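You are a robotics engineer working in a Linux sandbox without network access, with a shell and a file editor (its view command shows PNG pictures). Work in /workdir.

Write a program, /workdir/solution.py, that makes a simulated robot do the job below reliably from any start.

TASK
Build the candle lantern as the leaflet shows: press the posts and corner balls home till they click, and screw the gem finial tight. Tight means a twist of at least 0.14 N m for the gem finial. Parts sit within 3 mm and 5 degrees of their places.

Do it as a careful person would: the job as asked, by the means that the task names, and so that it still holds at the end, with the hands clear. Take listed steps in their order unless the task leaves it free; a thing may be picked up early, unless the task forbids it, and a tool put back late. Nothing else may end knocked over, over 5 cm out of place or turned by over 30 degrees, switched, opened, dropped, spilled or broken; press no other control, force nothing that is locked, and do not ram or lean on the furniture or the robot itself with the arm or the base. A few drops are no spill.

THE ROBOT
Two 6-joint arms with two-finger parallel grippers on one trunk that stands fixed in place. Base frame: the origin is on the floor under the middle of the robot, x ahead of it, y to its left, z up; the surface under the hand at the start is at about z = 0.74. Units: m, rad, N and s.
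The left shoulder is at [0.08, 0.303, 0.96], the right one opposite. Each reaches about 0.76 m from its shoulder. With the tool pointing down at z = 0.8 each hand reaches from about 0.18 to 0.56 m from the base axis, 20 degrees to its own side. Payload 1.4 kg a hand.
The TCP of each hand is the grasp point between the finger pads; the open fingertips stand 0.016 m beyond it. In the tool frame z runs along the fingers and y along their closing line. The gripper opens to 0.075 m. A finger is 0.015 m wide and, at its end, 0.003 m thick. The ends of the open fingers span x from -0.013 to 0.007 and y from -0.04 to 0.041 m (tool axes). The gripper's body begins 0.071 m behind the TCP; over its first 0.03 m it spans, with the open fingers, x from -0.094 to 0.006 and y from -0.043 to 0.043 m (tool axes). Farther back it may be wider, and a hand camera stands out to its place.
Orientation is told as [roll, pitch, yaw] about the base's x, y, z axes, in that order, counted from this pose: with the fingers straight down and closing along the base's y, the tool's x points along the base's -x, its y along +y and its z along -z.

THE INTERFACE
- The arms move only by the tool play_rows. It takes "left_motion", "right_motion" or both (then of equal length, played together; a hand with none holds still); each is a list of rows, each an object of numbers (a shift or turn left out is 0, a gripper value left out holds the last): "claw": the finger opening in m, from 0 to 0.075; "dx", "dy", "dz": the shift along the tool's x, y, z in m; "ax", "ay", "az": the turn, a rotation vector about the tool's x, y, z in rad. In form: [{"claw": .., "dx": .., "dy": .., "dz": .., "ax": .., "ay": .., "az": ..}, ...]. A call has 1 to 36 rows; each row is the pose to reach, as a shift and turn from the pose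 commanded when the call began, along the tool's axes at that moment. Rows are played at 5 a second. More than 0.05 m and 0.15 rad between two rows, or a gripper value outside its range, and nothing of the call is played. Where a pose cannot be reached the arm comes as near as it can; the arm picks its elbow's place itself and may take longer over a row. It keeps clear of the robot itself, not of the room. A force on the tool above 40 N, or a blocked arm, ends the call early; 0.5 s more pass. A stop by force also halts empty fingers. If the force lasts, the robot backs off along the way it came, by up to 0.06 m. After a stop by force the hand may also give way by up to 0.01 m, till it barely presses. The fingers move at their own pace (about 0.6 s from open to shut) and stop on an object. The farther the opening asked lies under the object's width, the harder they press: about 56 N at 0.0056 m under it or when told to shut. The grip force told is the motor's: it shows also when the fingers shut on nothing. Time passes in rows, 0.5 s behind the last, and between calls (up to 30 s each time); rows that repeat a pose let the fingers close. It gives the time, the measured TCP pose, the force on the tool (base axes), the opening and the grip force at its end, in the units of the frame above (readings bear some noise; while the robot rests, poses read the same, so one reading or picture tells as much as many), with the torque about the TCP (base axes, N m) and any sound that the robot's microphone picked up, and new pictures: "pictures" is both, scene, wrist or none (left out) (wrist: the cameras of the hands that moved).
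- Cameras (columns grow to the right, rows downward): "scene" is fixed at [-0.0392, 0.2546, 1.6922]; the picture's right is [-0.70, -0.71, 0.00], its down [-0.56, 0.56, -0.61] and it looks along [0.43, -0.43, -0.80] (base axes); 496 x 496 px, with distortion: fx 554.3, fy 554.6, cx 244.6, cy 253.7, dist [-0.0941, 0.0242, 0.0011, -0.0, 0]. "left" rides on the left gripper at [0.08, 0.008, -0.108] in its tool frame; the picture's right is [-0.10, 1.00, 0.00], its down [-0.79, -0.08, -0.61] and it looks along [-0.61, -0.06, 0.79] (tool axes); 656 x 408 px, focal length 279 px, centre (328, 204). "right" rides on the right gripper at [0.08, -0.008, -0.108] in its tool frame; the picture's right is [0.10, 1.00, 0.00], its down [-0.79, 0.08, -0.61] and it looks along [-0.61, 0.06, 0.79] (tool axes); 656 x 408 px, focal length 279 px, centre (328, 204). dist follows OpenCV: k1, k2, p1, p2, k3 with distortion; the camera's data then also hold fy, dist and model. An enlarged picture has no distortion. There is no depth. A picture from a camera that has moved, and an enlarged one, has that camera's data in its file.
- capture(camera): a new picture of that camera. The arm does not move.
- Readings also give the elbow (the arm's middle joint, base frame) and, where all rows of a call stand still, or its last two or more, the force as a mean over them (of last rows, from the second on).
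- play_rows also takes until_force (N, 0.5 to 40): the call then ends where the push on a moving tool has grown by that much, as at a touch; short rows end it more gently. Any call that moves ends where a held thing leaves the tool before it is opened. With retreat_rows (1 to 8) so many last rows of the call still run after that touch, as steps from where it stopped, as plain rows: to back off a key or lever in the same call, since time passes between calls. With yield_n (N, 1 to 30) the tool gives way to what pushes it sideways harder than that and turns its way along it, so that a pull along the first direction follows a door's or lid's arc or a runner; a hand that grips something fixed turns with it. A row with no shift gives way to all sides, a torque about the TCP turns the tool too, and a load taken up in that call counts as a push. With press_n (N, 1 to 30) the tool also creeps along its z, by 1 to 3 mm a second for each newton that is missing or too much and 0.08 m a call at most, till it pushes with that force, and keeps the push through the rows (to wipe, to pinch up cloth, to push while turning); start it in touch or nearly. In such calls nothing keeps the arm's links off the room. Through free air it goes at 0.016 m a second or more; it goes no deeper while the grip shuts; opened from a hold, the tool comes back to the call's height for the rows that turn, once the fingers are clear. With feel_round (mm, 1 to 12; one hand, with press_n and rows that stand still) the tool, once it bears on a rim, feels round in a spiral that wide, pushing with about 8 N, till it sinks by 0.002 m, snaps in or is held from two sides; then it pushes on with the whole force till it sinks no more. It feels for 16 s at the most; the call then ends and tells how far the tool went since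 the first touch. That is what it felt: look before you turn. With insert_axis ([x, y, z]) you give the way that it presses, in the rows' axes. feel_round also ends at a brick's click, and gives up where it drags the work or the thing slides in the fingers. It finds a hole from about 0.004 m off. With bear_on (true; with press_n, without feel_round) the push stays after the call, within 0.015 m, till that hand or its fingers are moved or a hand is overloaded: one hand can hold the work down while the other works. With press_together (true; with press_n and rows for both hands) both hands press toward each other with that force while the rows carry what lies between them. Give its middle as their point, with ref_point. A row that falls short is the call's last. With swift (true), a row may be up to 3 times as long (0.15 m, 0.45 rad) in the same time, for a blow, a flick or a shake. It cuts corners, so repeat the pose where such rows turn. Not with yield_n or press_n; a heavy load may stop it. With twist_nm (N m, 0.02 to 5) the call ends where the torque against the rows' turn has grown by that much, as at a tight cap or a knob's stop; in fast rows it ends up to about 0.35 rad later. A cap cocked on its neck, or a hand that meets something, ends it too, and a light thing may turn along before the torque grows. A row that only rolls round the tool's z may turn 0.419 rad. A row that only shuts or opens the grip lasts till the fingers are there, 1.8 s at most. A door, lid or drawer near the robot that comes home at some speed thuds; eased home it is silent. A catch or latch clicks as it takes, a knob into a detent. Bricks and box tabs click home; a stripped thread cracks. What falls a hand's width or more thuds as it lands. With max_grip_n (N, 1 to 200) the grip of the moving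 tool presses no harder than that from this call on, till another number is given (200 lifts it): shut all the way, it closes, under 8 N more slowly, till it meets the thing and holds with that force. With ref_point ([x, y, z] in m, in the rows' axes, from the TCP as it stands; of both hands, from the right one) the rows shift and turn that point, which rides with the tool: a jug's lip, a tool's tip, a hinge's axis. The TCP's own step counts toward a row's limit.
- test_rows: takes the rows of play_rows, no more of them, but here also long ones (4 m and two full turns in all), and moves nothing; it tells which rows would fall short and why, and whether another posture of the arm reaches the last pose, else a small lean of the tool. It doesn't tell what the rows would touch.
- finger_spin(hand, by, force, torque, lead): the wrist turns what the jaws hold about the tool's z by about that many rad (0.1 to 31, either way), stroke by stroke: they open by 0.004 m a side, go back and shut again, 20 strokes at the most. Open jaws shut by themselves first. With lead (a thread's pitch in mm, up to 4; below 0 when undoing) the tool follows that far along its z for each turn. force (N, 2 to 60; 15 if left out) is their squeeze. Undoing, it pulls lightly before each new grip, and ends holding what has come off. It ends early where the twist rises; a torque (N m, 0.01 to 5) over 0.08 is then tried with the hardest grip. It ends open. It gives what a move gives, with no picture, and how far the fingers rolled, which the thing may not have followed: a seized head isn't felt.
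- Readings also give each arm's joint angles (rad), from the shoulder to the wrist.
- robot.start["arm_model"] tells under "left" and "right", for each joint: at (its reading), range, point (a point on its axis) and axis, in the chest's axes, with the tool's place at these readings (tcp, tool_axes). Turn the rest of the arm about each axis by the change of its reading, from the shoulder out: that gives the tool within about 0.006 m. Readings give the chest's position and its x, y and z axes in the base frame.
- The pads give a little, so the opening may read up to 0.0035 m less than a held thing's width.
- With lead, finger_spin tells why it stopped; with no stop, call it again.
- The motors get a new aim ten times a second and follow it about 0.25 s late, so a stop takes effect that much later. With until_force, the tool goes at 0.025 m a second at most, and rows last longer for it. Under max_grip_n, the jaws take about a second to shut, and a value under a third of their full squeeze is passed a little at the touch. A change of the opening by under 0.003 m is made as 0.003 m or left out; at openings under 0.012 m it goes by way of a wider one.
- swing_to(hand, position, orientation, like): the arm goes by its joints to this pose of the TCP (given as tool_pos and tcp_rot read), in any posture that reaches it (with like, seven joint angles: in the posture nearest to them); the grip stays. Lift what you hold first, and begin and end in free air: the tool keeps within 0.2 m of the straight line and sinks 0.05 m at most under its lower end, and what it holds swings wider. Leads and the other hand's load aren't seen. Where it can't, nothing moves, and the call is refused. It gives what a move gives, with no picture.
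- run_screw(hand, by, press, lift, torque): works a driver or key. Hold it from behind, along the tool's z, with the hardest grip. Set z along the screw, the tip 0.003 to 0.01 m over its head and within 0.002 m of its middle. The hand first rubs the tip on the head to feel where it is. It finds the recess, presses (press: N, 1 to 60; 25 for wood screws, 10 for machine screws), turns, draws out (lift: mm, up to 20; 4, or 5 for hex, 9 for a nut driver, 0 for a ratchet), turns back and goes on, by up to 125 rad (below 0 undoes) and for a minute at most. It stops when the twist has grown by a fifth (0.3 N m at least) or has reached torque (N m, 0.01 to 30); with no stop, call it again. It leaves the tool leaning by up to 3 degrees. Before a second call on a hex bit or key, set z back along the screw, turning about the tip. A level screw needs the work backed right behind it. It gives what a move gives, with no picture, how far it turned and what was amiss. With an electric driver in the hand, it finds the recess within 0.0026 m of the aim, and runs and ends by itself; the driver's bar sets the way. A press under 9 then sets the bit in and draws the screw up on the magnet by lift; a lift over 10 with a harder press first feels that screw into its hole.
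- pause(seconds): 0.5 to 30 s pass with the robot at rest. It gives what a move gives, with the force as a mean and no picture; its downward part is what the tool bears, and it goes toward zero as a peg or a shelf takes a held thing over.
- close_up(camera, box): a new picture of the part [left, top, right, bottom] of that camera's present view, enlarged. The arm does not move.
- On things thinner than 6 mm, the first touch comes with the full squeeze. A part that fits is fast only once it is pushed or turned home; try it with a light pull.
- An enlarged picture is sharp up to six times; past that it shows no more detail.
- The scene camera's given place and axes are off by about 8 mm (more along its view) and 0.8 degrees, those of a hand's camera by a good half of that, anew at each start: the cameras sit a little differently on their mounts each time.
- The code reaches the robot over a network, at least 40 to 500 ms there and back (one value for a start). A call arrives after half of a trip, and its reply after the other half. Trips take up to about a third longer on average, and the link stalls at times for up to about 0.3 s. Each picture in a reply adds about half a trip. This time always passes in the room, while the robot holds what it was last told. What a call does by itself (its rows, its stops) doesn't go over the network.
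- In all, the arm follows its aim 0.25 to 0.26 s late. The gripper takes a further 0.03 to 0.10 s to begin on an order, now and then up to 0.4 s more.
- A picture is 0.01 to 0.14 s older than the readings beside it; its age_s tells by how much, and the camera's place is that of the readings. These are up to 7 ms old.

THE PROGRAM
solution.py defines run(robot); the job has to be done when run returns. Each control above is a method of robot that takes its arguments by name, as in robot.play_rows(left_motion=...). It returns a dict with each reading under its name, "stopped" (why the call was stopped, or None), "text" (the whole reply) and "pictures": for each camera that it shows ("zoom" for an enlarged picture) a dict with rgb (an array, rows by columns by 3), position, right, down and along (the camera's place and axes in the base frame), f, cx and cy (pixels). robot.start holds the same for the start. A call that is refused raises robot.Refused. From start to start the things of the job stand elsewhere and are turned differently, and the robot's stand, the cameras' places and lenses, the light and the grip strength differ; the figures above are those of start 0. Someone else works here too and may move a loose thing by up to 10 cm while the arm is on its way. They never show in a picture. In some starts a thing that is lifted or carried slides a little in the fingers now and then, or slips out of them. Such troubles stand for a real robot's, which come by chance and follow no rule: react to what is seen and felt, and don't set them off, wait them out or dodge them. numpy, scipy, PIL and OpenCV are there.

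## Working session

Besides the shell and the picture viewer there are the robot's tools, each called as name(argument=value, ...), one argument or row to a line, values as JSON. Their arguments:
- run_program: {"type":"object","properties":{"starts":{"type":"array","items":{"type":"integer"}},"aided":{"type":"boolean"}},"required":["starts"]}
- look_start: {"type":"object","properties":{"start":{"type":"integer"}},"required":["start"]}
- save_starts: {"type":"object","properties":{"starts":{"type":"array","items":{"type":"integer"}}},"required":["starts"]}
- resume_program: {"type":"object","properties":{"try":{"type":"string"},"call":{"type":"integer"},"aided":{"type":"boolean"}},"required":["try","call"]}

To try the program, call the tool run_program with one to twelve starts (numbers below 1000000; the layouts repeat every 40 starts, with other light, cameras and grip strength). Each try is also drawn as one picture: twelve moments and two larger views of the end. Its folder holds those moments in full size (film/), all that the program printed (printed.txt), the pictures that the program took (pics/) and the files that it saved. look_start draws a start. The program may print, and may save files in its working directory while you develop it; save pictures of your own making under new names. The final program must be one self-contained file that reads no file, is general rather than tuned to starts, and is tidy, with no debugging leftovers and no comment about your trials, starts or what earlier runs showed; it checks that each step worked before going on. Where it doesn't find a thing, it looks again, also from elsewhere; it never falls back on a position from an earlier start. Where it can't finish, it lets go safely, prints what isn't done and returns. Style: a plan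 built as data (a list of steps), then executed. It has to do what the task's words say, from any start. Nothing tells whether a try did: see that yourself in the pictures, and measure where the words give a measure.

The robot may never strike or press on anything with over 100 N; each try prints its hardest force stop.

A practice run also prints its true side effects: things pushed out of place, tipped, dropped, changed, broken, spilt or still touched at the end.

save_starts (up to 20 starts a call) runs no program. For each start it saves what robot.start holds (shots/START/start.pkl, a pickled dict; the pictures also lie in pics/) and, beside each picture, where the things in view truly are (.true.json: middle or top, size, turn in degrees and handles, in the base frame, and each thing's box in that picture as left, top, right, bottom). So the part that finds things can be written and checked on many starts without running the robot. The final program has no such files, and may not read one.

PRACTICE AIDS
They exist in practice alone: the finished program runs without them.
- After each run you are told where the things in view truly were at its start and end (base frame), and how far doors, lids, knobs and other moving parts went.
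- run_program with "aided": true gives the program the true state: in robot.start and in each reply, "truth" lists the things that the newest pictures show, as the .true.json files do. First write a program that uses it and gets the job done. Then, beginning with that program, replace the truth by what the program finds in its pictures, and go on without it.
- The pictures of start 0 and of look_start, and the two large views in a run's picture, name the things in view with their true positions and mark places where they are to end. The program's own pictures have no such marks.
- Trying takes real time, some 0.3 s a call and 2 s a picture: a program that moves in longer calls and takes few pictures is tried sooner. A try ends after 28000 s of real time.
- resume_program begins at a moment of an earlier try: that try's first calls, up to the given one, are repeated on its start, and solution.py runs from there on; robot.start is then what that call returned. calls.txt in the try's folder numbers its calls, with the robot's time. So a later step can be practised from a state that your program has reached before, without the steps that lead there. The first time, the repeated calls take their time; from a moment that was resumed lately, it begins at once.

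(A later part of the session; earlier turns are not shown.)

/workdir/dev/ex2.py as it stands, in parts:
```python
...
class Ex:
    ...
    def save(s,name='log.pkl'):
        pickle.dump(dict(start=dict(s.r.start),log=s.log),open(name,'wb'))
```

run_program(
  starts=[200,203,206,209,212,215,218,221,224,227],
)

```text
start 200: the program ran to its end; ended at 1976 s after 1323 calls; force stops 0; side effects: none; picture: runs/059_start200/film.png
truly, at the start (base frame, m): lantern plinth middle [0.487, -0.206, 0.753], turned -164.0 degrees; mirror pane middle [0.289, 0.076, 0.797], turned -87.0 degrees; lattice pane middle [0.357, 0.079, 0.797], turned -87.0 degrees; lattice pane middle [0.425, 0.082, 0.797], turned -87.0 degrees; lattice pane middle [0.493, 0.085, 0.797], turned -87.0 degrees; candle cup middle [0.275, -0.359, 0.76], turned 64.0 degrees; battery candle middle [0.289, -0.499, 0.781], turned -176.0 degrees; top frame middle [0.437, -0.395, 0.759], turned -15.0 degrees; lantern roof middle [0.483, -0.562, 0.774], turned -90.0 degrees; grooved post middle [0.296, -0.044, 0.808], turned -87.0 degrees; grooved post middle [0.364, -0.041, 0.808], turned -87.0 degrees; grooved post middle [0.432, -0.038, 0.808], turned -87.0 degrees; grooved post middle [0.5, -0.035, 0.808], turned -87.0 degrees; gem finial middle [0.298, -0.585, 0.76], turned -90.0 degrees; corner ball middle [0.247, -0.548, 0.751], turned 23.0 degrees; corner ball middle [0.358, -0.52, 0.758], turned 5.0 degrees
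truly, at the end (base frame, m): lantern plinth middle [0.379, -0.221, 0.753], turned -151.0 degrees; mirror pane middle [0.424, -0.197, 0.809], turned 119.0 degrees; lattice pane middle [0.356, -0.177, 0.809], turned -151.0 degrees; lattice pane middle [0.404, -0.265, 0.809], turned -152.0 degrees; lattice pane middle [0.335, -0.245, 0.809], turned -61.0 degrees; candle cup middle [0.379, -0.222, 0.772], turned 4.0 degrees; battery candle middle [0.38, -0.222, 0.797], turned -76.0 degrees; top frame middle [0.379, -0.222, 0.871], turned 118.0 degrees; lantern roof middle [0.379, -0.222, 0.895], turned -61.0 degrees; grooved post middle [0.399, -0.154, 0.808], turned 118.0 degrees; grooved post middle [0.447, -0.241, 0.808], turned 119.0 degrees; grooved post middle [0.312, -0.201, 0.808], turned -62.0 degrees; grooved post middle [0.359, -0.289, 0.808], turned -61.0 degrees; gem finial middle [0.379, -0.222, 0.924], turned 13.0 degrees; corner ball middle [0.307, -0.2, 0.885], turned -160.0 degrees; corner ball middle [0.357, -0.293, 0.885], turned 42.0 degrees
The lantern is built.

start 203: the program ran to its end; ended at 1777 s after 1280 calls; force stops 0; side effects: none; picture: runs/059_start203/film.png
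truly, at the start (base frame, m): lantern plinth middle [0.377, -0.105, 0.753], turned 30.0 degrees; mirror pane middle [0.25, 0.169, 0.797], turned -90.0 degrees; lattice pane middle [0.318, 0.169, 0.797], turned -90.0 degrees; lattice pane middle [0.386, 0.17, 0.797], turned -90.0 degrees; lattice pane middle [0.454, 0.171, 0.797], turned -90.0 degrees; candle cup middle [0.248, -0.285, 0.76], turned -147.0 degrees; battery candle middle [0.241, -0.382, 0.781], turned -22.0 degrees; top frame middle [0.39, -0.297, 0.759], turned 76.0 degrees; lantern roof middle [0.463, -0.474, 0.774], turned -89.0 degrees; grooved post middle [0.253, 0.049, 0.808], turned -90.0 degrees; grooved post middle [0.321, 0.049, 0.808], turned -90.0 degrees; grooved post middle [0.389, 0.05, 0.808], turned -90.0 degrees; grooved post middle [0.457, 0.051, 0.808], turned -90.0 degrees; gem finial middle [0.221, -0.462, 0.76], turned -90.0 degrees; corner ball middle [0.35, -0.465, 0.758], turned 141.0 degrees; corner ball middle [0.305, -0.422, 0.758], turned -80.0 degrees
truly, at the end (base frame, m): lantern plinth middle [0.375, -0.101, 0.753], turned 28.0 degrees; mirror pane middle [0.418, -0.077, 0.809], turned -62.0 degrees; lattice pane middle [0.352, -0.057, 0.809], turned -152.0 degrees; lattice pane middle [0.399, -0.145, 0.809], turned -151.0 degrees; lattice pane middle [0.331, -0.124, 0.809], turned -62.0 degrees; candle cup middle [0.374, -0.1, 0.772], turned 110.0 degrees; battery candle middle [0.373, -0.1, 0.797], turned -15.0 degrees; top frame middle [0.375, -0.101, 0.871], turned -62.0 degrees; lantern roof middle [0.375, -0.101, 0.895], turned -62.0 degrees; grooved post middle [0.442, -0.121, 0.808], turned -152.0 degrees; grooved post middle [0.395, -0.033, 0.808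], turned -152.0 degrees; grooved post middle [0.307, -0.081, 0.808], turned -62.0 degrees; grooved post middle [0.354, -0.169, 0.808], turned -62.0 degrees; gem finial middle [0.375, -0.101, 0.924], turned 12.0 degrees; corner ball middle [0.303, -0.078, 0.885], turned -11.0 degrees; corner ball middle [0.352, -0.172, 0.885], turned -7.0 degrees
The lantern is built.

start 206: the program ran to its end; ended at 1777 s after 1366 calls; force stops 0; side effects: none; picture: runs/059_start206/film.png
truly, at the start (base frame, m): lantern plinth middle [0.436, -0.208, 0.753], turned 13.0 degrees; mirror pane middle [0.341, 0.069, 0.797], turned -89.0 degrees; lattice pane middle [0.409, 0.071, 0.797], turned -89.0 degrees; lattice pane middle [0.477, 0.072, 0.797], turned -89.0 degrees; lattice pane middle [0.545, 0.073, 0.797], turned -89.0 degrees; candle cup middle [0.344, -0.387, 0.76], turned 77.0 degrees; battery candle middle [0.385, -0.463, 0.781], turned -78.0 degrees; top frame middle [0.504, -0.409, 0.759], turned 22.0 degrees; lantern roof middle [0.527, -0.634, 0.771], turned 98.0 degrees; grooved post middle [0.345, -0.051, 0.808], turned -89.0 degrees; grooved post middle [0.413, -0.049, 0.808], turned -89.0 degrees; grooved post middle [0.481, -0.048, 0.808], turned -89.0 degrees; grooved post middle [0.549, -0.047, 0.808], turned -89.0 degrees; gem finial middle [0.36, -0.549, 0.76], turned -117.0 degrees; corner ball middle [0.428, -0.601, 0.758], turned 139.0 degrees; corner ball middle [0.403, -0.53, 0.758], turned -90.0 degrees
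truly, at the end (base frame, m): lantern plinth middle [0.375, -0.216, 0.753], turned 12.0 degrees; mirror pane middle [0.424, -0.206, 0.809], turned -78.0 degrees; lattice pane middle [0.364, -0.167, 0.809], turned -168.0 degrees; lattice pane middle [0.386, -0.265, 0.809], turned -168.0 degrees; lattice pane middle [0.325, -0.226, 0.809], turned -78.0 degrees; candle cup middle [0.374, -0.215, 0.772], turned -47.0 degrees; battery candle middle [0.373, -0.215, 0.797], turned -59.0 degrees; top frame middle [0.375, -0.216, 0.871], turned 11.0 degrees; lantern roof middle [0.375, -0.216, 0.895], turned -169.0 degrees; grooved post middle [0.413, -0.156, 0.808], turned 102.0 degrees; grooved post middle [0.434, -0.254, 0.808], turned -168.0 degrees; grooved post middle [0.315, -0.177, 0.808], turned -78.0 degrees; grooved post middle [0.337, -0.275, 0.808], turned -78.0 degrees; gem finial middle [0.375, -0.216, 0.924], turned -101.0 degrees; corner ball middle [0.312, -0.174, 0.885], turned -150.0 degrees; corner ball middle [0.437, -0.257, 0.885], turned -65.0 degrees
The lantern is built.

start 209: the program ran to its end; ended at 1468 s after 1310 calls; force stops 0; side effects: none; picture: runs/059_start209/film.png
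truly, at the start (base frame, m): lantern plinth middle [0.423, -0.104, 0.753], turned -26.0 degrees; mirror pane middle [0.232, 0.182, 0.797], turned -93.0 degrees; lattice pane middle [0.299, 0.179, 0.797], turned -93.0 degrees; lattice pane middle [0.367, 0.176, 0.797], turned -93.0 degrees; lattice pane middle [0.435, 0.173, 0.797], turned -93.0 degrees; candle cup middle [0.253, -0.295, 0.76], turned -90.0 degrees; battery candle middle [0.283, -0.413, 0.781], turned 155.0 degrees; top frame middle [0.403, -0.325, 0.759], turned -90.0 degrees; lantern roof middle [0.437, -0.493, 0.774], turned 47.0 degrees; grooved post middle [0.228, 0.062, 0.808], turned -93.0 degrees; grooved post middle [0.296, 0.059, 0.808], turned -93.0 degrees; grooved post middle [0.364, 0.056, 0.808], turned -93.0 degrees; grooved post middle [0.432, 0.053, 0.808], turned -93.0 degrees; gem finial middle [0.159, -0.444, 0.752], turned -164.0 degrees; corner ball middle [0.243, -0.506, 0.758], turned 134.0 degrees; corner ball middle [0.196, -0.363, 0.752], turned -41.0 degrees
truly, at the end (base frame, m): lantern plinth middle [0.31, -0.09, 0.753], turned -38.0 degrees; mirror pane middle [0.35, -0.121, 0.809], turned -128.0 degrees; lattice pane middle [0.342, -0.051, 0.809], turned -38.0 degrees; lattice pane middle [0.279, -0.129, 0.809], turned -38.0 degrees; lattice pane middle [0.271, -0.059, 0.809], turned -129.0 degrees; candle cup middle [0.31, -0.09, 0.772], turned -172.0 degrees; battery candle middle [0.309, -0.09, 0.797], turned 149.0 degrees; top frame middle [0.31, -0.089, 0.871], turned -38.0 degrees; lantern roof middle [0.31, -0.089, 0.895], turned -38.0 degrees; grooved post middle [0.319, -0.16, 0.808], turned -128.0 degrees; grooved post middle [0.381, -0.081,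 0.808], turned -128.0 degrees; grooved post middle [0.302, -0.019, 0.808], turned -128.0 degrees; grooved post middle [0.24, -0.098, 0.808], turned -128.0 degrees; gem finial middle [0.31, -0.089, 0.924], turned 34.0 degrees; corner ball middle [0.236, -0.097, 0.885], turned 127.0 degrees; corner ball middle [0.319, -0.163, 0.885], turned -123.0 degrees
The lantern is built.

start 212: the program ran to its end; ended at 1823 s after 1329 calls; force stops 0; side effects: none; picture: runs/059_start212/film.png
truly, at the start (base frame, m): lantern plinth middle [0.508, -0.144, 0.753], turned 27.0 degrees; mirror pane middle [0.385, 0.129, 0.797], turned -91.0 degrees; lattice pane middle [0.453, 0.128, 0.797], turned -91.0 degrees; lattice pane middle [0.521, 0.127, 0.797], turned -91.0 degrees; lattice pane middle [0.589, 0.126, 0.797], turned -91.0 degrees; candle cup middle [0.422, -0.301, 0.76], turned 172.0 degrees; battery candle middle [0.373, -0.413, 0.781], turned 53.0 degrees; top frame middle [0.553, -0.375, 0.759], turned -90.0 degrees; lantern roof middle [0.581, -0.623, 0.766], turned -114.0 degrees; grooved post middle [0.385, 0.009, 0.808], turned -91.0 degrees; grooved post middle [0.453, 0.008, 0.808], turned -91.0 degrees; grooved post middle [0.521, 0.007, 0.808], turned -91.0 degrees; grooved post middle [0.589, 0.006, 0.808], turned -91.0 degrees; gem finial middle [0.327, -0.551, 0.753], turned 79.0 degrees; corner ball middle [0.435, -0.534, 0.758], turned 43.0 degrees; corner ball middle [0.453, -0.48, 0.758], turned -90.0 degrees
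truly, at the end (base frame, m): lantern plinth middle [0.377, -0.184, 0.753], turned 15.0 degrees; lattice pane middle [0.365, -0.136, 0.809], turned -165.0 degrees; lattice pane middle [0.391, -0.232, 0.809], turned -165.0 degrees; lattice pane middle [0.329, -0.197, 0.809], turned -75.0 degrees; top frame middle [0.377, -0.184, 0.871], turned 104.0 degrees; lantern roof middle [0.377, -0.185, 0.895], turned -76.0 degrees; grooved post middle [0.413, -0.123, 0.808], turned -166.0 degrees; grooved post middle [0.316, -0.148, 0.808], turned -166.0 degrees; grooved post middle [0.342, -0.245, 0.808], turned -75.0 degrees; gem finial middle [0.377, -0.185, 0.924], turned -6.0 degrees; corner ball middle [0.441, -0.222, 0.885], turned 87.0 degrees; corner ball middle [0.339, -0.248, 0.885], turned -32.0 degrees; corner ball middle [0.415, -0.12, 0.885], turned -19.0 degrees; corner ball middle [0.313, -0.146, 0.885], turned 6.0 degrees; roof board middle [0.508, -0.428, 0.758], turned -90.0 degrees
The lantern is built.

start 215: the program ran to its end; ended at 1273 s after 1168 calls; force stops 0; side effects: none; picture: runs/059_start215/film.png
truly, at the start (base frame, m): lantern plinth middle [0.347, -0.144, 0.753], turned -104.0 degrees; mirror pane middle [0.23, 0.137, 0.797], turned -92.0 degrees; lattice pane middle [0.298, 0.134, 0.797], turned -92.0 degrees; lattice pane middle [0.366, 0.131, 0.797], turned -92.0 degrees; lattice pane middle [0.434, 0.129, 0.797], turned -92.0 degrees; candle cup middle [0.279, -0.349, 0.76], turned 131.0 degrees; battery candle middle [0.191, -0.422, 0.778], turned 112.0 degrees; top frame middle [0.401, -0.37, 0.759], turned -88.0 degrees; lantern roof middle [0.436, -0.505, 0.774], turned -88.0 degrees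; grooved post middle [0.227, 0.017, 0.808], turned -92.0 degrees; grooved post middle [0.295, 0.014, 0.808], turned -92.0 degrees; grooved post middle [0.363, 0.011, 0.808], turned -92.0 degrees; grooved post middle [0.431, 0.009, 0.808], turned -92.0 degrees; gem finial middle [0.216, -0.526, 0.76], turned -170.0 degrees; corner ball middle [0.295, -0.438, 0.758], turned 19.0 degrees; corner ball middle [0.363, -0.466, 0.758], turned 100.0 degrees
truly, at the end (base frame, m): lantern plinth middle [0.347, -0.143, 0.753], turned -105.0 degrees; mirror pane middle [0.395, -0.156, 0.809], turned -105.0 degrees; lattice pane middle [0.359, -0.094, 0.809], turned 165.0 degrees; lattice pane middle [0.334, -0.19, 0.809], turned 165.0 degrees; candle cup middle [0.346, -0.143, 0.772], turned 100.0 degrees; battery candle middle [0.346, -0.143, 0.797], turned 90.0 degrees; top frame middle [0.347, -0.143, 0.871], turned -106.0 degrees; lantern roof middle [0.347, -0.143, 0.895], turned 74.0 degrees; grooved post middle [0.382, -0.204, 0.808], turned -105.0 degrees; grooved post middle [0.408, -0.107, 0.808], turned 165.0 degrees; grooved post middle [0.312, -0.081, 0.808], turned 165.0 degrees; grooved post middle [0.286, -0.178, 0.808], turned -15.0 degrees; gem finial middle [0.347, -0.143, 0.924], turned 7.0 degrees; corner ball middle [0.282, -0.179, 0.885], turned 76.0 degrees; corner ball middle [0.384, -0.208, 0.885], turned -52.0 degrees; corner ball middle [0.413, -0.106, 0.885], turned 54.0 degrees
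The lantern is built.

start 218: the program ran to its end; ended at 2024 s after 1384 calls; force stops 0; side effects: none; picture: runs/059_start218/film.png
truly, at the start (base frame, m): lantern plinth middle [0.516, -0.041, 0.753], turned -111.0 degrees; mirror pane middle [0.348, 0.239, 0.797], turned -92.0 degrees; lattice pane middle [0.416, 0.236, 0.797], turned -92.0 degrees; lattice pane middle [0.484, 0.234, 0.797], turned -92.0 degrees; lattice pane middle [0.552, 0.232, 0.797], turned -92.0 degrees; candle cup middle [0.368, -0.217, 0.76], turned 178.0 degrees; battery candle middle [0.355, -0.328, 0.781], turned -90.0 degrees; top frame middle [0.493, -0.233, 0.759], turned 98.0 degrees; lantern roof middle [0.535, -0.414, 0.774], turned -90.0 degrees; grooved post middle [0.345, 0.119, 0.808], turned -92.0 degrees; grooved post middle [0.413, 0.116, 0.808], turned -92.0 degrees; grooved post middle [0.481, 0.114, 0.808], turned -92.0 degrees; grooved post middle [0.549, 0.112, 0.808], turned -92.0 degrees; gem finial middle [0.35, -0.438, 0.76], turned -90.0 degrees; corner ball middle [0.294, -0.214, 0.75], turned 157.0 degrees; corner ball middle [0.336, -0.276, 0.758], turned -66.0 degrees
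truly, at the end (base frame, m): lantern plinth middle [0.326, -0.091, 0.753], turned -86.0 degrees; mirror pane middle [0.376, -0.087, 0.809], turned -86.0 degrees; lattice pane middle [0.321, -0.041, 0.809], turned 5.0 degrees; lattice pane middle [0.329, -0.14, 0.809], turned 4.0 degrees; lattice pane middle [0.276, -0.095, 0.809], turned -86.0 degrees; candle cup middle [0.325, -0.091, 0.772], turned -162.0 degrees; battery candle middle [0.324, -0.092, 0.797], turned 159.0 degrees; top frame middle [0.325, -0.091, 0.871], turned 94.0 degrees; lantern roof middle [0.325, -0.091, 0.895], turned -86.0 degrees; grooved post middle [0.372, -0.037, 0.808], turned 3.0 degrees; grooved post middle [0.379, -0.137, 0.808], turned -173.0 degrees; grooved post middle [0.272, -0.045, 0.808], turned -85.0 degrees; grooved post middle [0.28, -0.145, 0.808], turned -176.0 degrees; gem finial middle [0.325, -0.091, 0.924], turned 33.0 degrees; corner ball middle [0.374, -0.034, 0.885], turned -78.0 degrees; corner ball middle [0.382, -0.14, 0.885], turned 103.0 degrees
The lantern is built.

start 221: the program ran to its end; ended at 2020 s after 1516 calls; force stops 0; side effects: none; picture: runs/059_start221/film.png
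truly, at the start (base frame, m): lantern plinth middle [0.474, -0.182, 0.753], turned -8.0 degrees; mirror pane middle [0.27, 0.136, 0.797], turned -90.0 degrees; lattice pane middle [0.338, 0.136, 0.797], turned -90.0 degrees; lattice pane middle [0.406, 0.136, 0.797], turned -90.0 degrees; lattice pane middle [0.474, 0.136, 0.797], turned -90.0 degrees; candle cup middle [0.273, -0.327, 0.76], turned -33.0 degrees; battery candle middle [0.329, -0.426, 0.781], turned 145.0 degrees; top frame middle [0.453, -0.375, 0.759], turned -90.0 degrees; lantern roof middle [0.503, -0.59, 0.771], turned 136.0 degrees; grooved post middle [0.272, 0.016, 0.808], turned -90.0 degrees; grooved post middle [0.34, 0.016, 0.808], turned -90.0 degrees; grooved post middle [0.408, 0.016, 0.808], turned -90.0 degrees; grooved post middle [0.476, 0.016, 0.808], turned -90.0 degrees; gem finial middle [0.239, -0.591, 0.753], turned -25.0 degrees; corner ball middle [0.22, -0.399, 0.75], turned 112.0 degrees; corner ball middle [0.354, -0.515, 0.758], turned -21.0 degrees
truly, at the end (base frame, m): lantern plinth middle [0.381, -0.193, 0.753], turned -11.0 degrees; lattice pane middle [0.372, -0.242, 0.809], turned 169.0 degrees; lattice pane middle [0.332, -0.183, 0.809], turned -101.0 degrees; candle cup middle [0.381, -0.193, 0.772], turned 62.0 degrees; battery candle middle [0.38, -0.193, 0.797], turned -168.0 degrees; top frame middle [0.382, -0.193, 0.871], turned -12.0 degrees; lantern roof middle [0.382, -0.194, 0.895], turned 169.0 degrees; grooved post middle [0.44, -0.153, 0.808], turned -101.0 degrees; grooved post middle [0.421, -0.251, 0.808], turned 169.0 degrees; grooved post middle [0.342, -0.134, 0.808], turned 169.0 degrees; grooved post middle [0.323, -0.233,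 0.808], turned -11.0 degrees; gem finial middle [0.382, -0.194, 0.924], turned 101.0 degrees; corner ball middle [0.423, -0.256, 0.885], turned -163.0 degrees; corner ball middle [0.34, -0.13, 0.885], turned 163.0 degrees; corner ball middle [0.319, -0.234, 0.885], turned -5.0 degrees; corner ball middle [0.444, -0.152, 0.885], turned 15.0 degrees
The lantern is built.

start 224: the program ran to its end; ended at 1686 s after 1349 calls; force stops 0; side effects: none; picture: runs/059_start224/film.png
truly, at the start (base frame, m): lantern plinth middle [0.485, -0.225, 0.753], turned -144.0 degrees; mirror pane middle [0.379, 0.089, 0.797], turned -92.0 degrees; lattice pane middle [0.447, 0.087, 0.797], turned -92.0 degrees; lattice pane middle [0.515, 0.085, 0.797], turned -92.0 degrees; lattice pane middle [0.582, 0.083, 0.797], turned -92.0 degrees; candle cup middle [0.403, -0.395, 0.76], turned -90.0 degrees; battery candle middle [0.438, -0.485, 0.781], turned -4.0 degrees; top frame middle [0.553, -0.425, 0.759], turned -90.0 degrees; lantern roof middle [0.583, -0.562, 0.774], turned -90.0 degrees; grooved post middle [0.376, -0.031, 0.808], turned -92.0 degrees; grooved post middle [0.444, -0.033, 0.808], turned -92.0 degrees; grooved post middle [0.512, -0.035, 0.808], turned -92.0 degrees; grooved post middle [0.58, -0.037, 0.808], turned -92.0 degrees; gem finial middle [0.439, -0.543, 0.76], turned 37.0 degrees; corner ball middle [0.326, -0.477, 0.75], turned -166.0 degrees; corner ball middle [0.471, -0.601, 0.758], turned 25.0 degrees
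truly, at the end (base frame, m): lantern plinth middle [0.392, -0.219, 0.753], turned -160.0 degrees; lattice pane middle [0.411, -0.266, 0.809], turned -160.0 degrees; candle cup middle [0.391, -0.219, 0.772], turned 153.0 degrees; battery candle middle [0.391, -0.219, 0.797], turned -134.0 degrees; top frame middle [0.392, -0.219, 0.871], turned 109.0 degrees; lantern roof middle [0.392, -0.22, 0.895], turned -71.0 degrees; gem finial middle [0.392, -0.22, 0.924], turned 87.0 degrees; corner ball middle [0.425, -0.151, 0.885], turned -144.0 degrees; corner ball middle [0.46, -0.252, 0.885], turned -5.0 degrees; corner ball middle [0.36, -0.287, 0.885], turned -1.0 degrees; corner ball middle [0.325, -0.186, 0.885], turned -16.0 degrees; roof board middle [0.509, -0.478, 0.758], turned -90.0 degrees
The lantern is built.

start 227: the program ran to its end; ended at 1630 s after 1460 calls; force stops 0; side effects: none; picture: runs/059_start227/film.png
truly, at the start (base frame, m): lantern plinth middle [0.346, -0.103, 0.753], turned 120.0 degrees; mirror pane middle [0.299, 0.189, 0.797], turned -93.0 degrees; lattice pane middle [0.367, 0.186, 0.797], turned -93.0 degrees; lattice pane middle [0.434, 0.182, 0.797], turned -93.0 degrees; lattice pane middle [0.502, 0.178, 0.797], turned -93.0 degrees; candle cup middle [0.27, -0.267, 0.76], turned -152.0 degrees; battery candle middle [0.405, -0.56, 0.759], turned -6.0 degrees; top frame middle [0.453, -0.325, 0.759], turned -90.0 degrees; lantern roof middle [0.504, -0.45, 0.774], turned 99.0 degrees; grooved post middle [0.294, 0.07, 0.808], turned -93.0 degrees; grooved post middle [0.361, 0.066, 0.808], turned -93.0 degrees; grooved post middle [0.429, 0.062, 0.808], turned -93.0 degrees; grooved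 post middle [0.497, 0.058, 0.808], turned -93.0 degrees; gem finial middle [0.24, -0.474, 0.755], turned 41.0 degrees; corner ball middle [0.417, -0.433, 0.758], turned -74.0 degrees; corner ball middle [0.37, -0.457, 0.758], turned -43.0 degrees
truly, at the end (base frame, m): lantern plinth middle [0.345, -0.102, 0.753], turned 119.0 degrees; lattice pane middle [0.371, -0.145, 0.809], turned -151.0 degrees; lattice pane middle [0.302, -0.127, 0.809], turned -60.0 degrees; top frame middle [0.345, -0.102, 0.871], turned 119.0 degrees; lantern roof middle [0.345, -0.102, 0.895], turned -151.0 degrees; grooved post middle [0.413, -0.121, 0.808], turned -151.0 degrees; grooved post middle [0.277, -0.082, 0.808], turned -151.0 degrees; grooved post middle [0.326, -0.17, 0.808], turned -152.0 degrees; gem finial middle [0.345, -0.102, 0.924], turned -37.0 degrees; corner ball middle [0.324, -0.173, 0.885], turned 72.0 degrees; corner ball middle [0.273, -0.08, 0.885], turned 1.0 degrees; corner ball middle [0.417, -0.123, 0.885], turned 91.0 degrees; corner ball middle [0.367, -0.03, 0.885], turned 148.0 degrees; roof board middle [0.408, -0.38, 0.758], turned -90.0 degrees
The lantern is built.
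```

```bash
cd /workdir && cmp solution.py tmp/solution_059.py && echo same && wc -l solution.py && ls runs | grep '^059' && ls runs/059_start212 && grep -nE "open\(|np\.load|pickle|imwrite|truth|start ?[0-9]+|TODO|DEBUG|log\(" solution.py | head -20; grep -n "print(" solution.py
```

```text
same
2638 solution.py
059_start200
059_start203
059_start206
059_start209
059_start212
059_start215
059_start218
059_start221
059_start224
059_start227
calls.txt
film
film.png
pics
printed.txt
solution.py
1010:# Mean and deviation of the errors between readings and truth.
2625:            print(f"While clearing the {arm.name} hand: {trouble}.")
2636:        print(f"Stopped at '{left[0].name}': {trouble}.")
2638:    print("Not done: " + "; ".join(step.name for step in left) + "." if left else "The lantern is built.")
```

View /workdir/runs/059_start212/film.png

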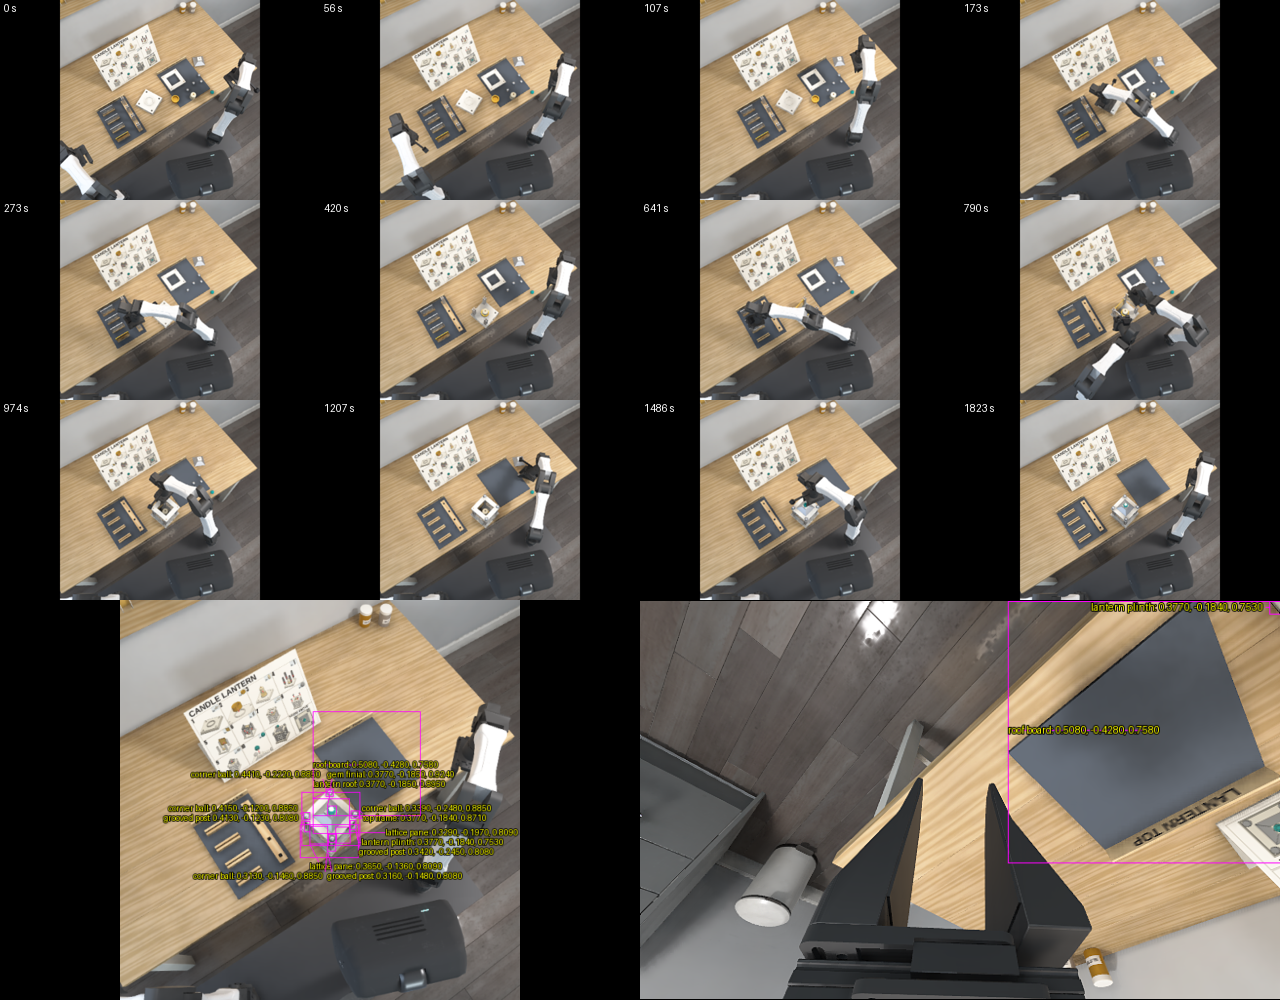

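```bash
cd /workdir && python - <<'E'
from PIL import Image
import glob
ims=[]
for s in (221,224,227):
    im=Image.open(f'runs/059_start{s}/film.png').convert('RGB')
    ims.append(im.crop((120,600,520,1000)).resize((600,600)))
W=Image.new('RGB',(1800,600))
for i,im in enumerate(ims): W.paste(im,(600*i,0))
W.save('tmp/end_059_three.png')
E
ls runs/059_start221/film | tail -5; for s in 200 203 206 209 212 215 218 221 224 227; do echo -n "$s: "; wc -l < runs/059_start$s/calls.txt | tr '\n' ' '; tail -1 runs/059_start$s/calls.txt | tr '\n' ' '; cat runs/059_start$s/printed.txt | tail -2; done; sed -n 2540,2638p solution.py
```

```text
07_801s.png
08_987s.png
09_1354s.png
10_1669s.png
11_2020s.png
200: 1323 1323 1976.1 s play_rows The lantern is built.
203: 1280 1280 1776.5 s play_rows The lantern is built.
206: 1366 1366 1777.2 s play_rows The lantern is built.
209: 1310 1310 1468.2 s play_rows The lantern is built.
212: 1329 1329 1823.0 s play_rows The lantern is built.
215: 1168 1168 1272.7 s play_rows The lantern is built.
218: 1384 1384 2024.0 s play_rows The lantern is built.
221: 1516 1516 2019.4 s play_rows The lantern is built.
224: 1349 1349 1686.2 s play_rows The lantern is built.
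227: 1460 1460 1630.2 s play_rows The lantern is built.
        overhang = self.front - (foot @ places[:, 0, :3].T + places[:, 0, 3]).min(0)
        taken = (ground[..., 4].max(1) > TABLE + MM) | (overhang > 0)
        costs = np.where(taken, NEVER, 5 + 25 * np.linalg.norm(moves * (1, 1, 0.1), axis=1))
        costs[0] = 0
        costs += 12 * (np.abs(places[:, 0, :2]).max(1) < math.cos(38 * DEG))
        for kind, seat in HIGH_SEATS:
            tools = places[:, None] @ raised(seat, kind.entry + HOVER) @ kind.turns @ tool_pose((0, 0, kind.top))
            source = next(body for body in self.located() if body.kind is kind).pose()[:3, 3]
            costs += np.min([np.minimum(0.012 / np.maximum(arm.chain.solve(tools)[1].max(1), 0.001) ** 2, 25)
                             + 3 * (np.linalg.norm((source - arm.chain.base)[:2]) > 0.47) for arm in self.arms], axis=0)
        return places[costs.argmin()] if costs.argmin() else None

    def bring_near(self, step):
        """Moves the plinth only if the hands would not reach well over it where it stands. The side that then faces
        away from the robot is the lantern's back."""
        arm = self.holder()
        if arm:
            self.put_down(arm, self.ways_down(arm, self.targets))
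        elif (target := self.work_place()) is not None:
            self.targets = [(target, 0), (self.plinth.pose(), 30)]
            self.fetch([self.plinth], target)
            return False
        self.plinth.T = max((self.plinth.T @ pose(R=R) for R in QUARTERS), key=lambda T: T[0, 0])
        return True


# ---------------------------------------------------------------------------
# The plan
# ---------------------------------------------------------------------------

Step = collections.namedtuple("Step", "name skill kind mate seat within pushes guide", defaults=(None, None, None, MM, (), None))


def seat_at(x, y, z, quarter=0):
    return pose(np.array([x, y, z]) * MM, QUARTERS[quarter])


FAR_TO_NEAR = {"far left": (1, 1), "far right": (1, -1), "near left": (-1, 1), "near right": (-1, -1)}
PLAN = [
    Step("arms calibrated", Builder.calibrate),
    Step("plinth within reach", Builder.bring_near),
    Step("cup in the ring", Builder.assemble, CUP, "plinth", seat_at(0, 0, 20)),
    Step("candle in the cup", Builder.assemble, CANDLE, "cup", seat_at(0, 0, 4)),
    *(Step(f"{corner} post", Builder.assemble, POST, "plinth", seat_at(50 * x, 50 * y, 20), pushes=(18, 26, 32))
      for corner, (x, y) in FAR_TO_NEAR.items()),
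    Step("mirror pane at the back", Builder.assemble, MIRROR, "plinth", seat_at(50, 0, 20, 1), guide=POST),
    Step("left lattice pane", Builder.assemble, PANE, "plinth", seat_at(0, 50, 20), guide=POST),
    Step("right lattice pane", Builder.assemble, PANE, "plinth", seat_at(0, -50, 20), guide=POST),
    Step("front lattice pane", Builder.assemble, PANE, "plinth", seat_at(-50, 0, 20, 1), guide=POST),
    Step("top frame", Builder.assemble, FRAME, "plinth", seat_at(0, 0, 120), guide=POST),
    *(Step(f"{corner} ball", Builder.assemble, BALL, "frame", seat_at(53 * x, 53 * y, 22.3), pushes=(12, 20, 28))
      for corner, (x, y) in FAR_TO_NEAR.items()),
    Step("roof", Builder.assemble, ROOF, "frame", seat_at(0, 0, 14.3)),
    Step("gem finial on its stud", Builder.assemble, FINIAL, "roof", raised(seat_at(0, 0, 37.5), THREAD), 0.7 * MM),
    Step("gem finial screwed tight", Builder.tighten, FINIAL, "roof", seat_at(0, 0, 37.5), 0.7 * MM),
]
HIGH_SEATS = [(step.kind, step.seat) for step in PLAN if step.kind in (MIRROR, PANE)] + [(FINIAL, seat_at(0, 0, 178))]
MOVES, SETBACKS = 70, 12    # the most that one step may take


def carry_out(builder, step):
    """Works on a step until it reports that it is done; after a setback it looks again and goes on from there."""
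    setbacks, builder.shunned = [], []
    for _ in range(MOVES):
        missing = builder.missing()
        try:
            builder.search(missing)
            if step.skill(builder, step):
                return
        except builder.troubles as trouble:
            setbacks += [str(trouble)] * (3 if builder.missing() and missing else 1)
            builder.shunned += [builder.aim] if builder.aim else []
            if len(setbacks) >= SETBACKS:
                break
    raise Trouble(setbacks[-1] if setbacks else "it does not come to an end")


def withdraw(builder):
    """Puts down what the hands hold and takes them away from the work."""
    for arm in builder.arms * 2:
        try:
            if arm.held:
                builder.put_down(arm)
            builder.park(arm)
        except builder.troubles as trouble:
            print(f"While clearing the {arm.name} hand: {trouble}.")


def run(robot):
    builder = Builder(robot)
    left = list(PLAN)
    try:
        while left:
            carry_out(builder, left[0])
            left.pop(0)
    except Trouble as trouble:
        print(f"Stopped at '{left[0].name}': {trouble}.")
    withdraw(builder)
    print("Not done: " + "; ".join(step.name for step in left) + "." if left else "The lantern is built.")
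```

View /workdir/tmp/end_059_three.png

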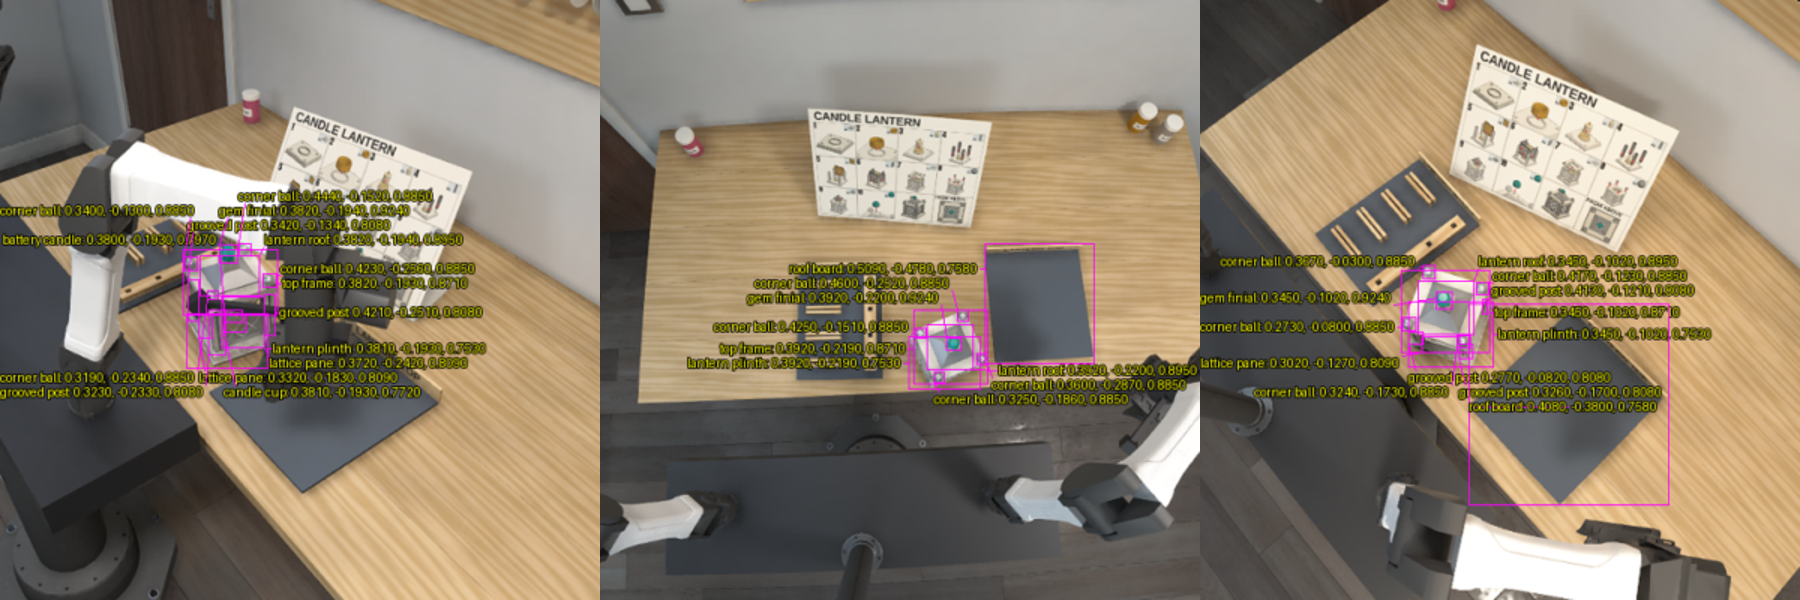

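View /workdir/runs/059_start221/film.png

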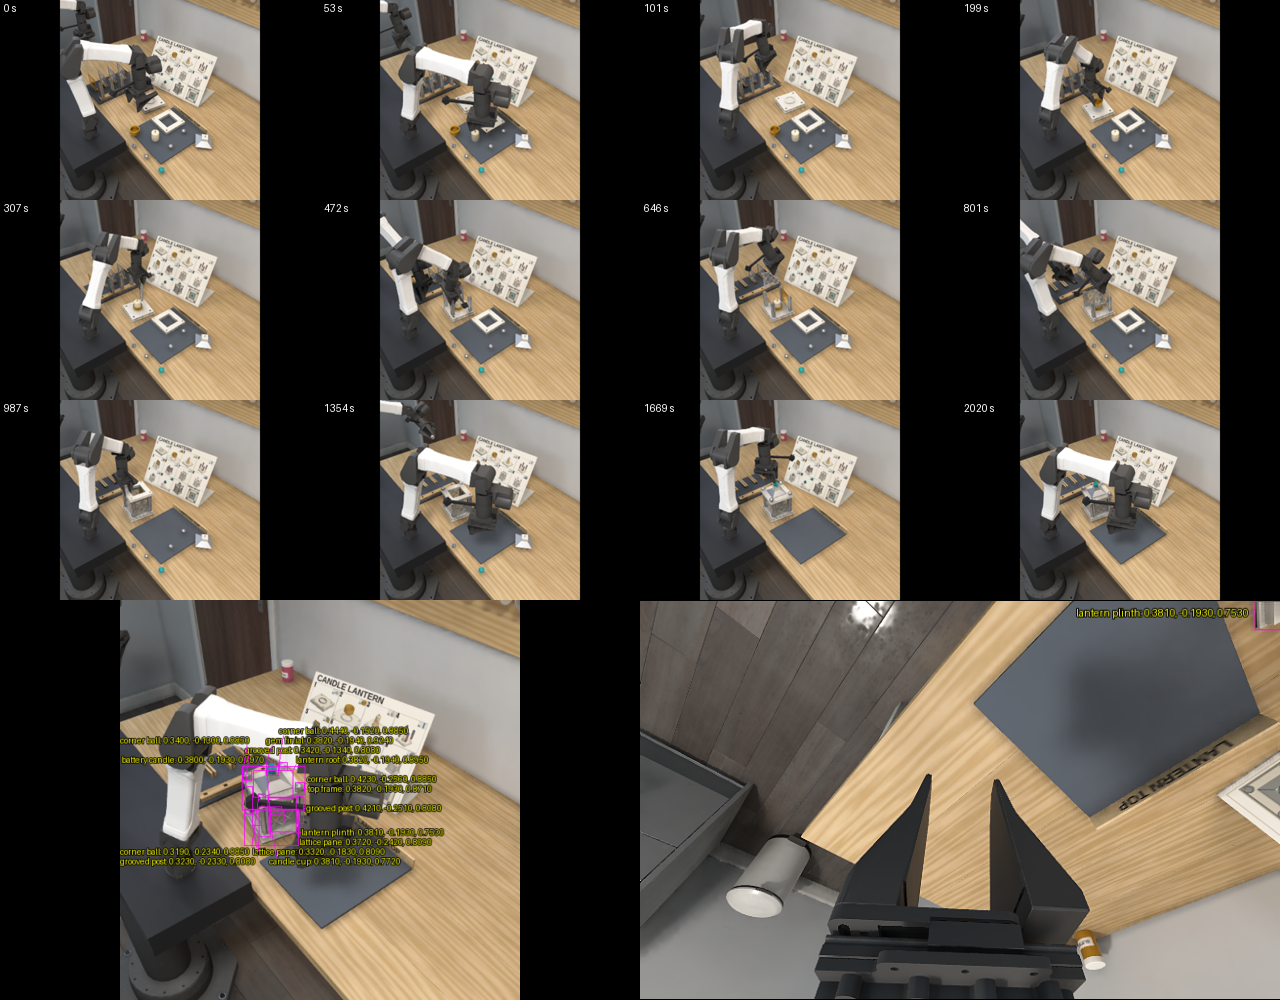

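```bash
cd /workdir && tail -25 runs/059_start221/calls.txt; ls runs/059_start221/pics | tail -8; grep -n "def park" -A48 solution.py
```

```text
1492 1985.9 s play_rows
1493 1986.2 s close_up
1494 1986.7 s close_up
1495 1988.5 s play_rows
1496 1989.5 s play_rows
1497 1991.2 s play_rows
1498 1995.7 s play_rows
1499 1996.6 s play_rows
1500 1996.9 s close_up
1501 1997.4 s close_up
1502 2002.5 s play_rows
1503 2003.5 s play_rows
1504 2003.7 s close_up
1505 2004.3 s close_up
1506 2007.2 s play_rows
1507 2007.5 s close_up
1508 2008.1 s close_up
1509 2009.8 s play_rows
1510 2010.0 s close_up
1511 2010.6 s close_up
1512 2012.3 s play_rows
1513 2014.1 s play_rows
1514 2014.4 s close_up
1515 2015.1 s close_up
1516 2019.4 s play_rows
995_zoom.json
995_zoom.png
996_zoom.json
996_zoom.png
998_zoom.json
998_zoom.png
999_zoom.json
999_zoom.png
1503:    def park(self, arm, first=True):
1504-        """Takes the arm to its own side; if its way is barred, the other arm goes before it."""
1505-        side = np.sign(arm.chain.base[1])
1506-        T = tool_pose((0.23, 0.54 * side, 1.0), 0.9 * side)
1507-        try:
1508-            if np.linalg.norm(gap(T, arm.pose())[:3]) > 0.05:
1509-                self.travel(arm, T)
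1510-        except Trouble:
1511-            if not first:
1512-                raise
1513-            for mover in (self.other(arm), arm):
1514-                self.park(mover, False)
1515-
1516-    def choose(self, choices, tries=30):
1517-        """The cheapest choice that the robot agrees to, if any; a refusal also counts against the choices like it."""
1518-        room = self.room()
1519-        choices = [choice for choice in choices if choice.cost < NEVER and room.admits(choice.tools[0])]
1520-        costs, ends = np.array([choice.cost for choice in choices]), np.array([choice.tools[-1] for choice in choices])
1521-        for _ in range(min(tries, len(choices))):
1522-            best = costs.argmin()
1523-            _, arm, tools, _ = choices[best]
1524-            if not self.other(arm).held:
1525-                self.park(self.other(arm))
1526-            if arm.reaches(tools):
1527-                return choices[best]
1528-            costs += 2 * likeness(ends, tools[-1]) * [choice.arm is arm for choice in choices]
1529-            costs[best] = math.inf
1530-
1531-    # Looking
1532-
1533-    def screens(self, camera, body, T=None):
1534-        """All that may stand between a camera and a body."""
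1535-        eye = camera.pose()[:3, 3]
1536-        middle, radius = (body.pose()[:3, 3], 0.05) if body in self.arms else (
1537-            moved(body.pose() if T is None else T, body.kind.middle), body.kind.radius)
1538-        screens = [(arm.shape, arm.pose(), (0.8 if arm.camera is camera else 2) * MM)
1539-                   for arm in self.arms if arm is not body and np.linalg.norm(arm.pose()[:3, 3] - eye) < 0.45]
1540-        screens.append((STAND, np.eye(4), 0))
1541-        for thing in self.located():
1542-            centre = moved(thing.pose(), thing.kind.middle)
1543-            nearest = eye + (middle - eye) * np.clip((centre - eye) @ (middle - eye) / np.sum((middle - eye) ** 2), 0, 1)
1544-            if thing is not body and np.linalg.norm(centre - nearest) < radius + thing.kind.radius and thing.kind is not TRAY:
1545-                screens.append((thing.shape, thing.pose(), -MM if thing is getattr(body, "parent", None) else 0.6 * MM))
1546-        return screens
1547-
1548-    def learn(self, camera, body, fit):
1549-        """Takes a fit into the belief; a body that is not where it was thought to be has shifted."""
1550-        if body.kind is BALL and fit.T[:3, 2] @ body.pose()[:3, 2] < 0.97:
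1551-            body.T = pose(body.T[:3, 3], (inv(body.parent.pose()) @ fit.T)[:3, :3])
```

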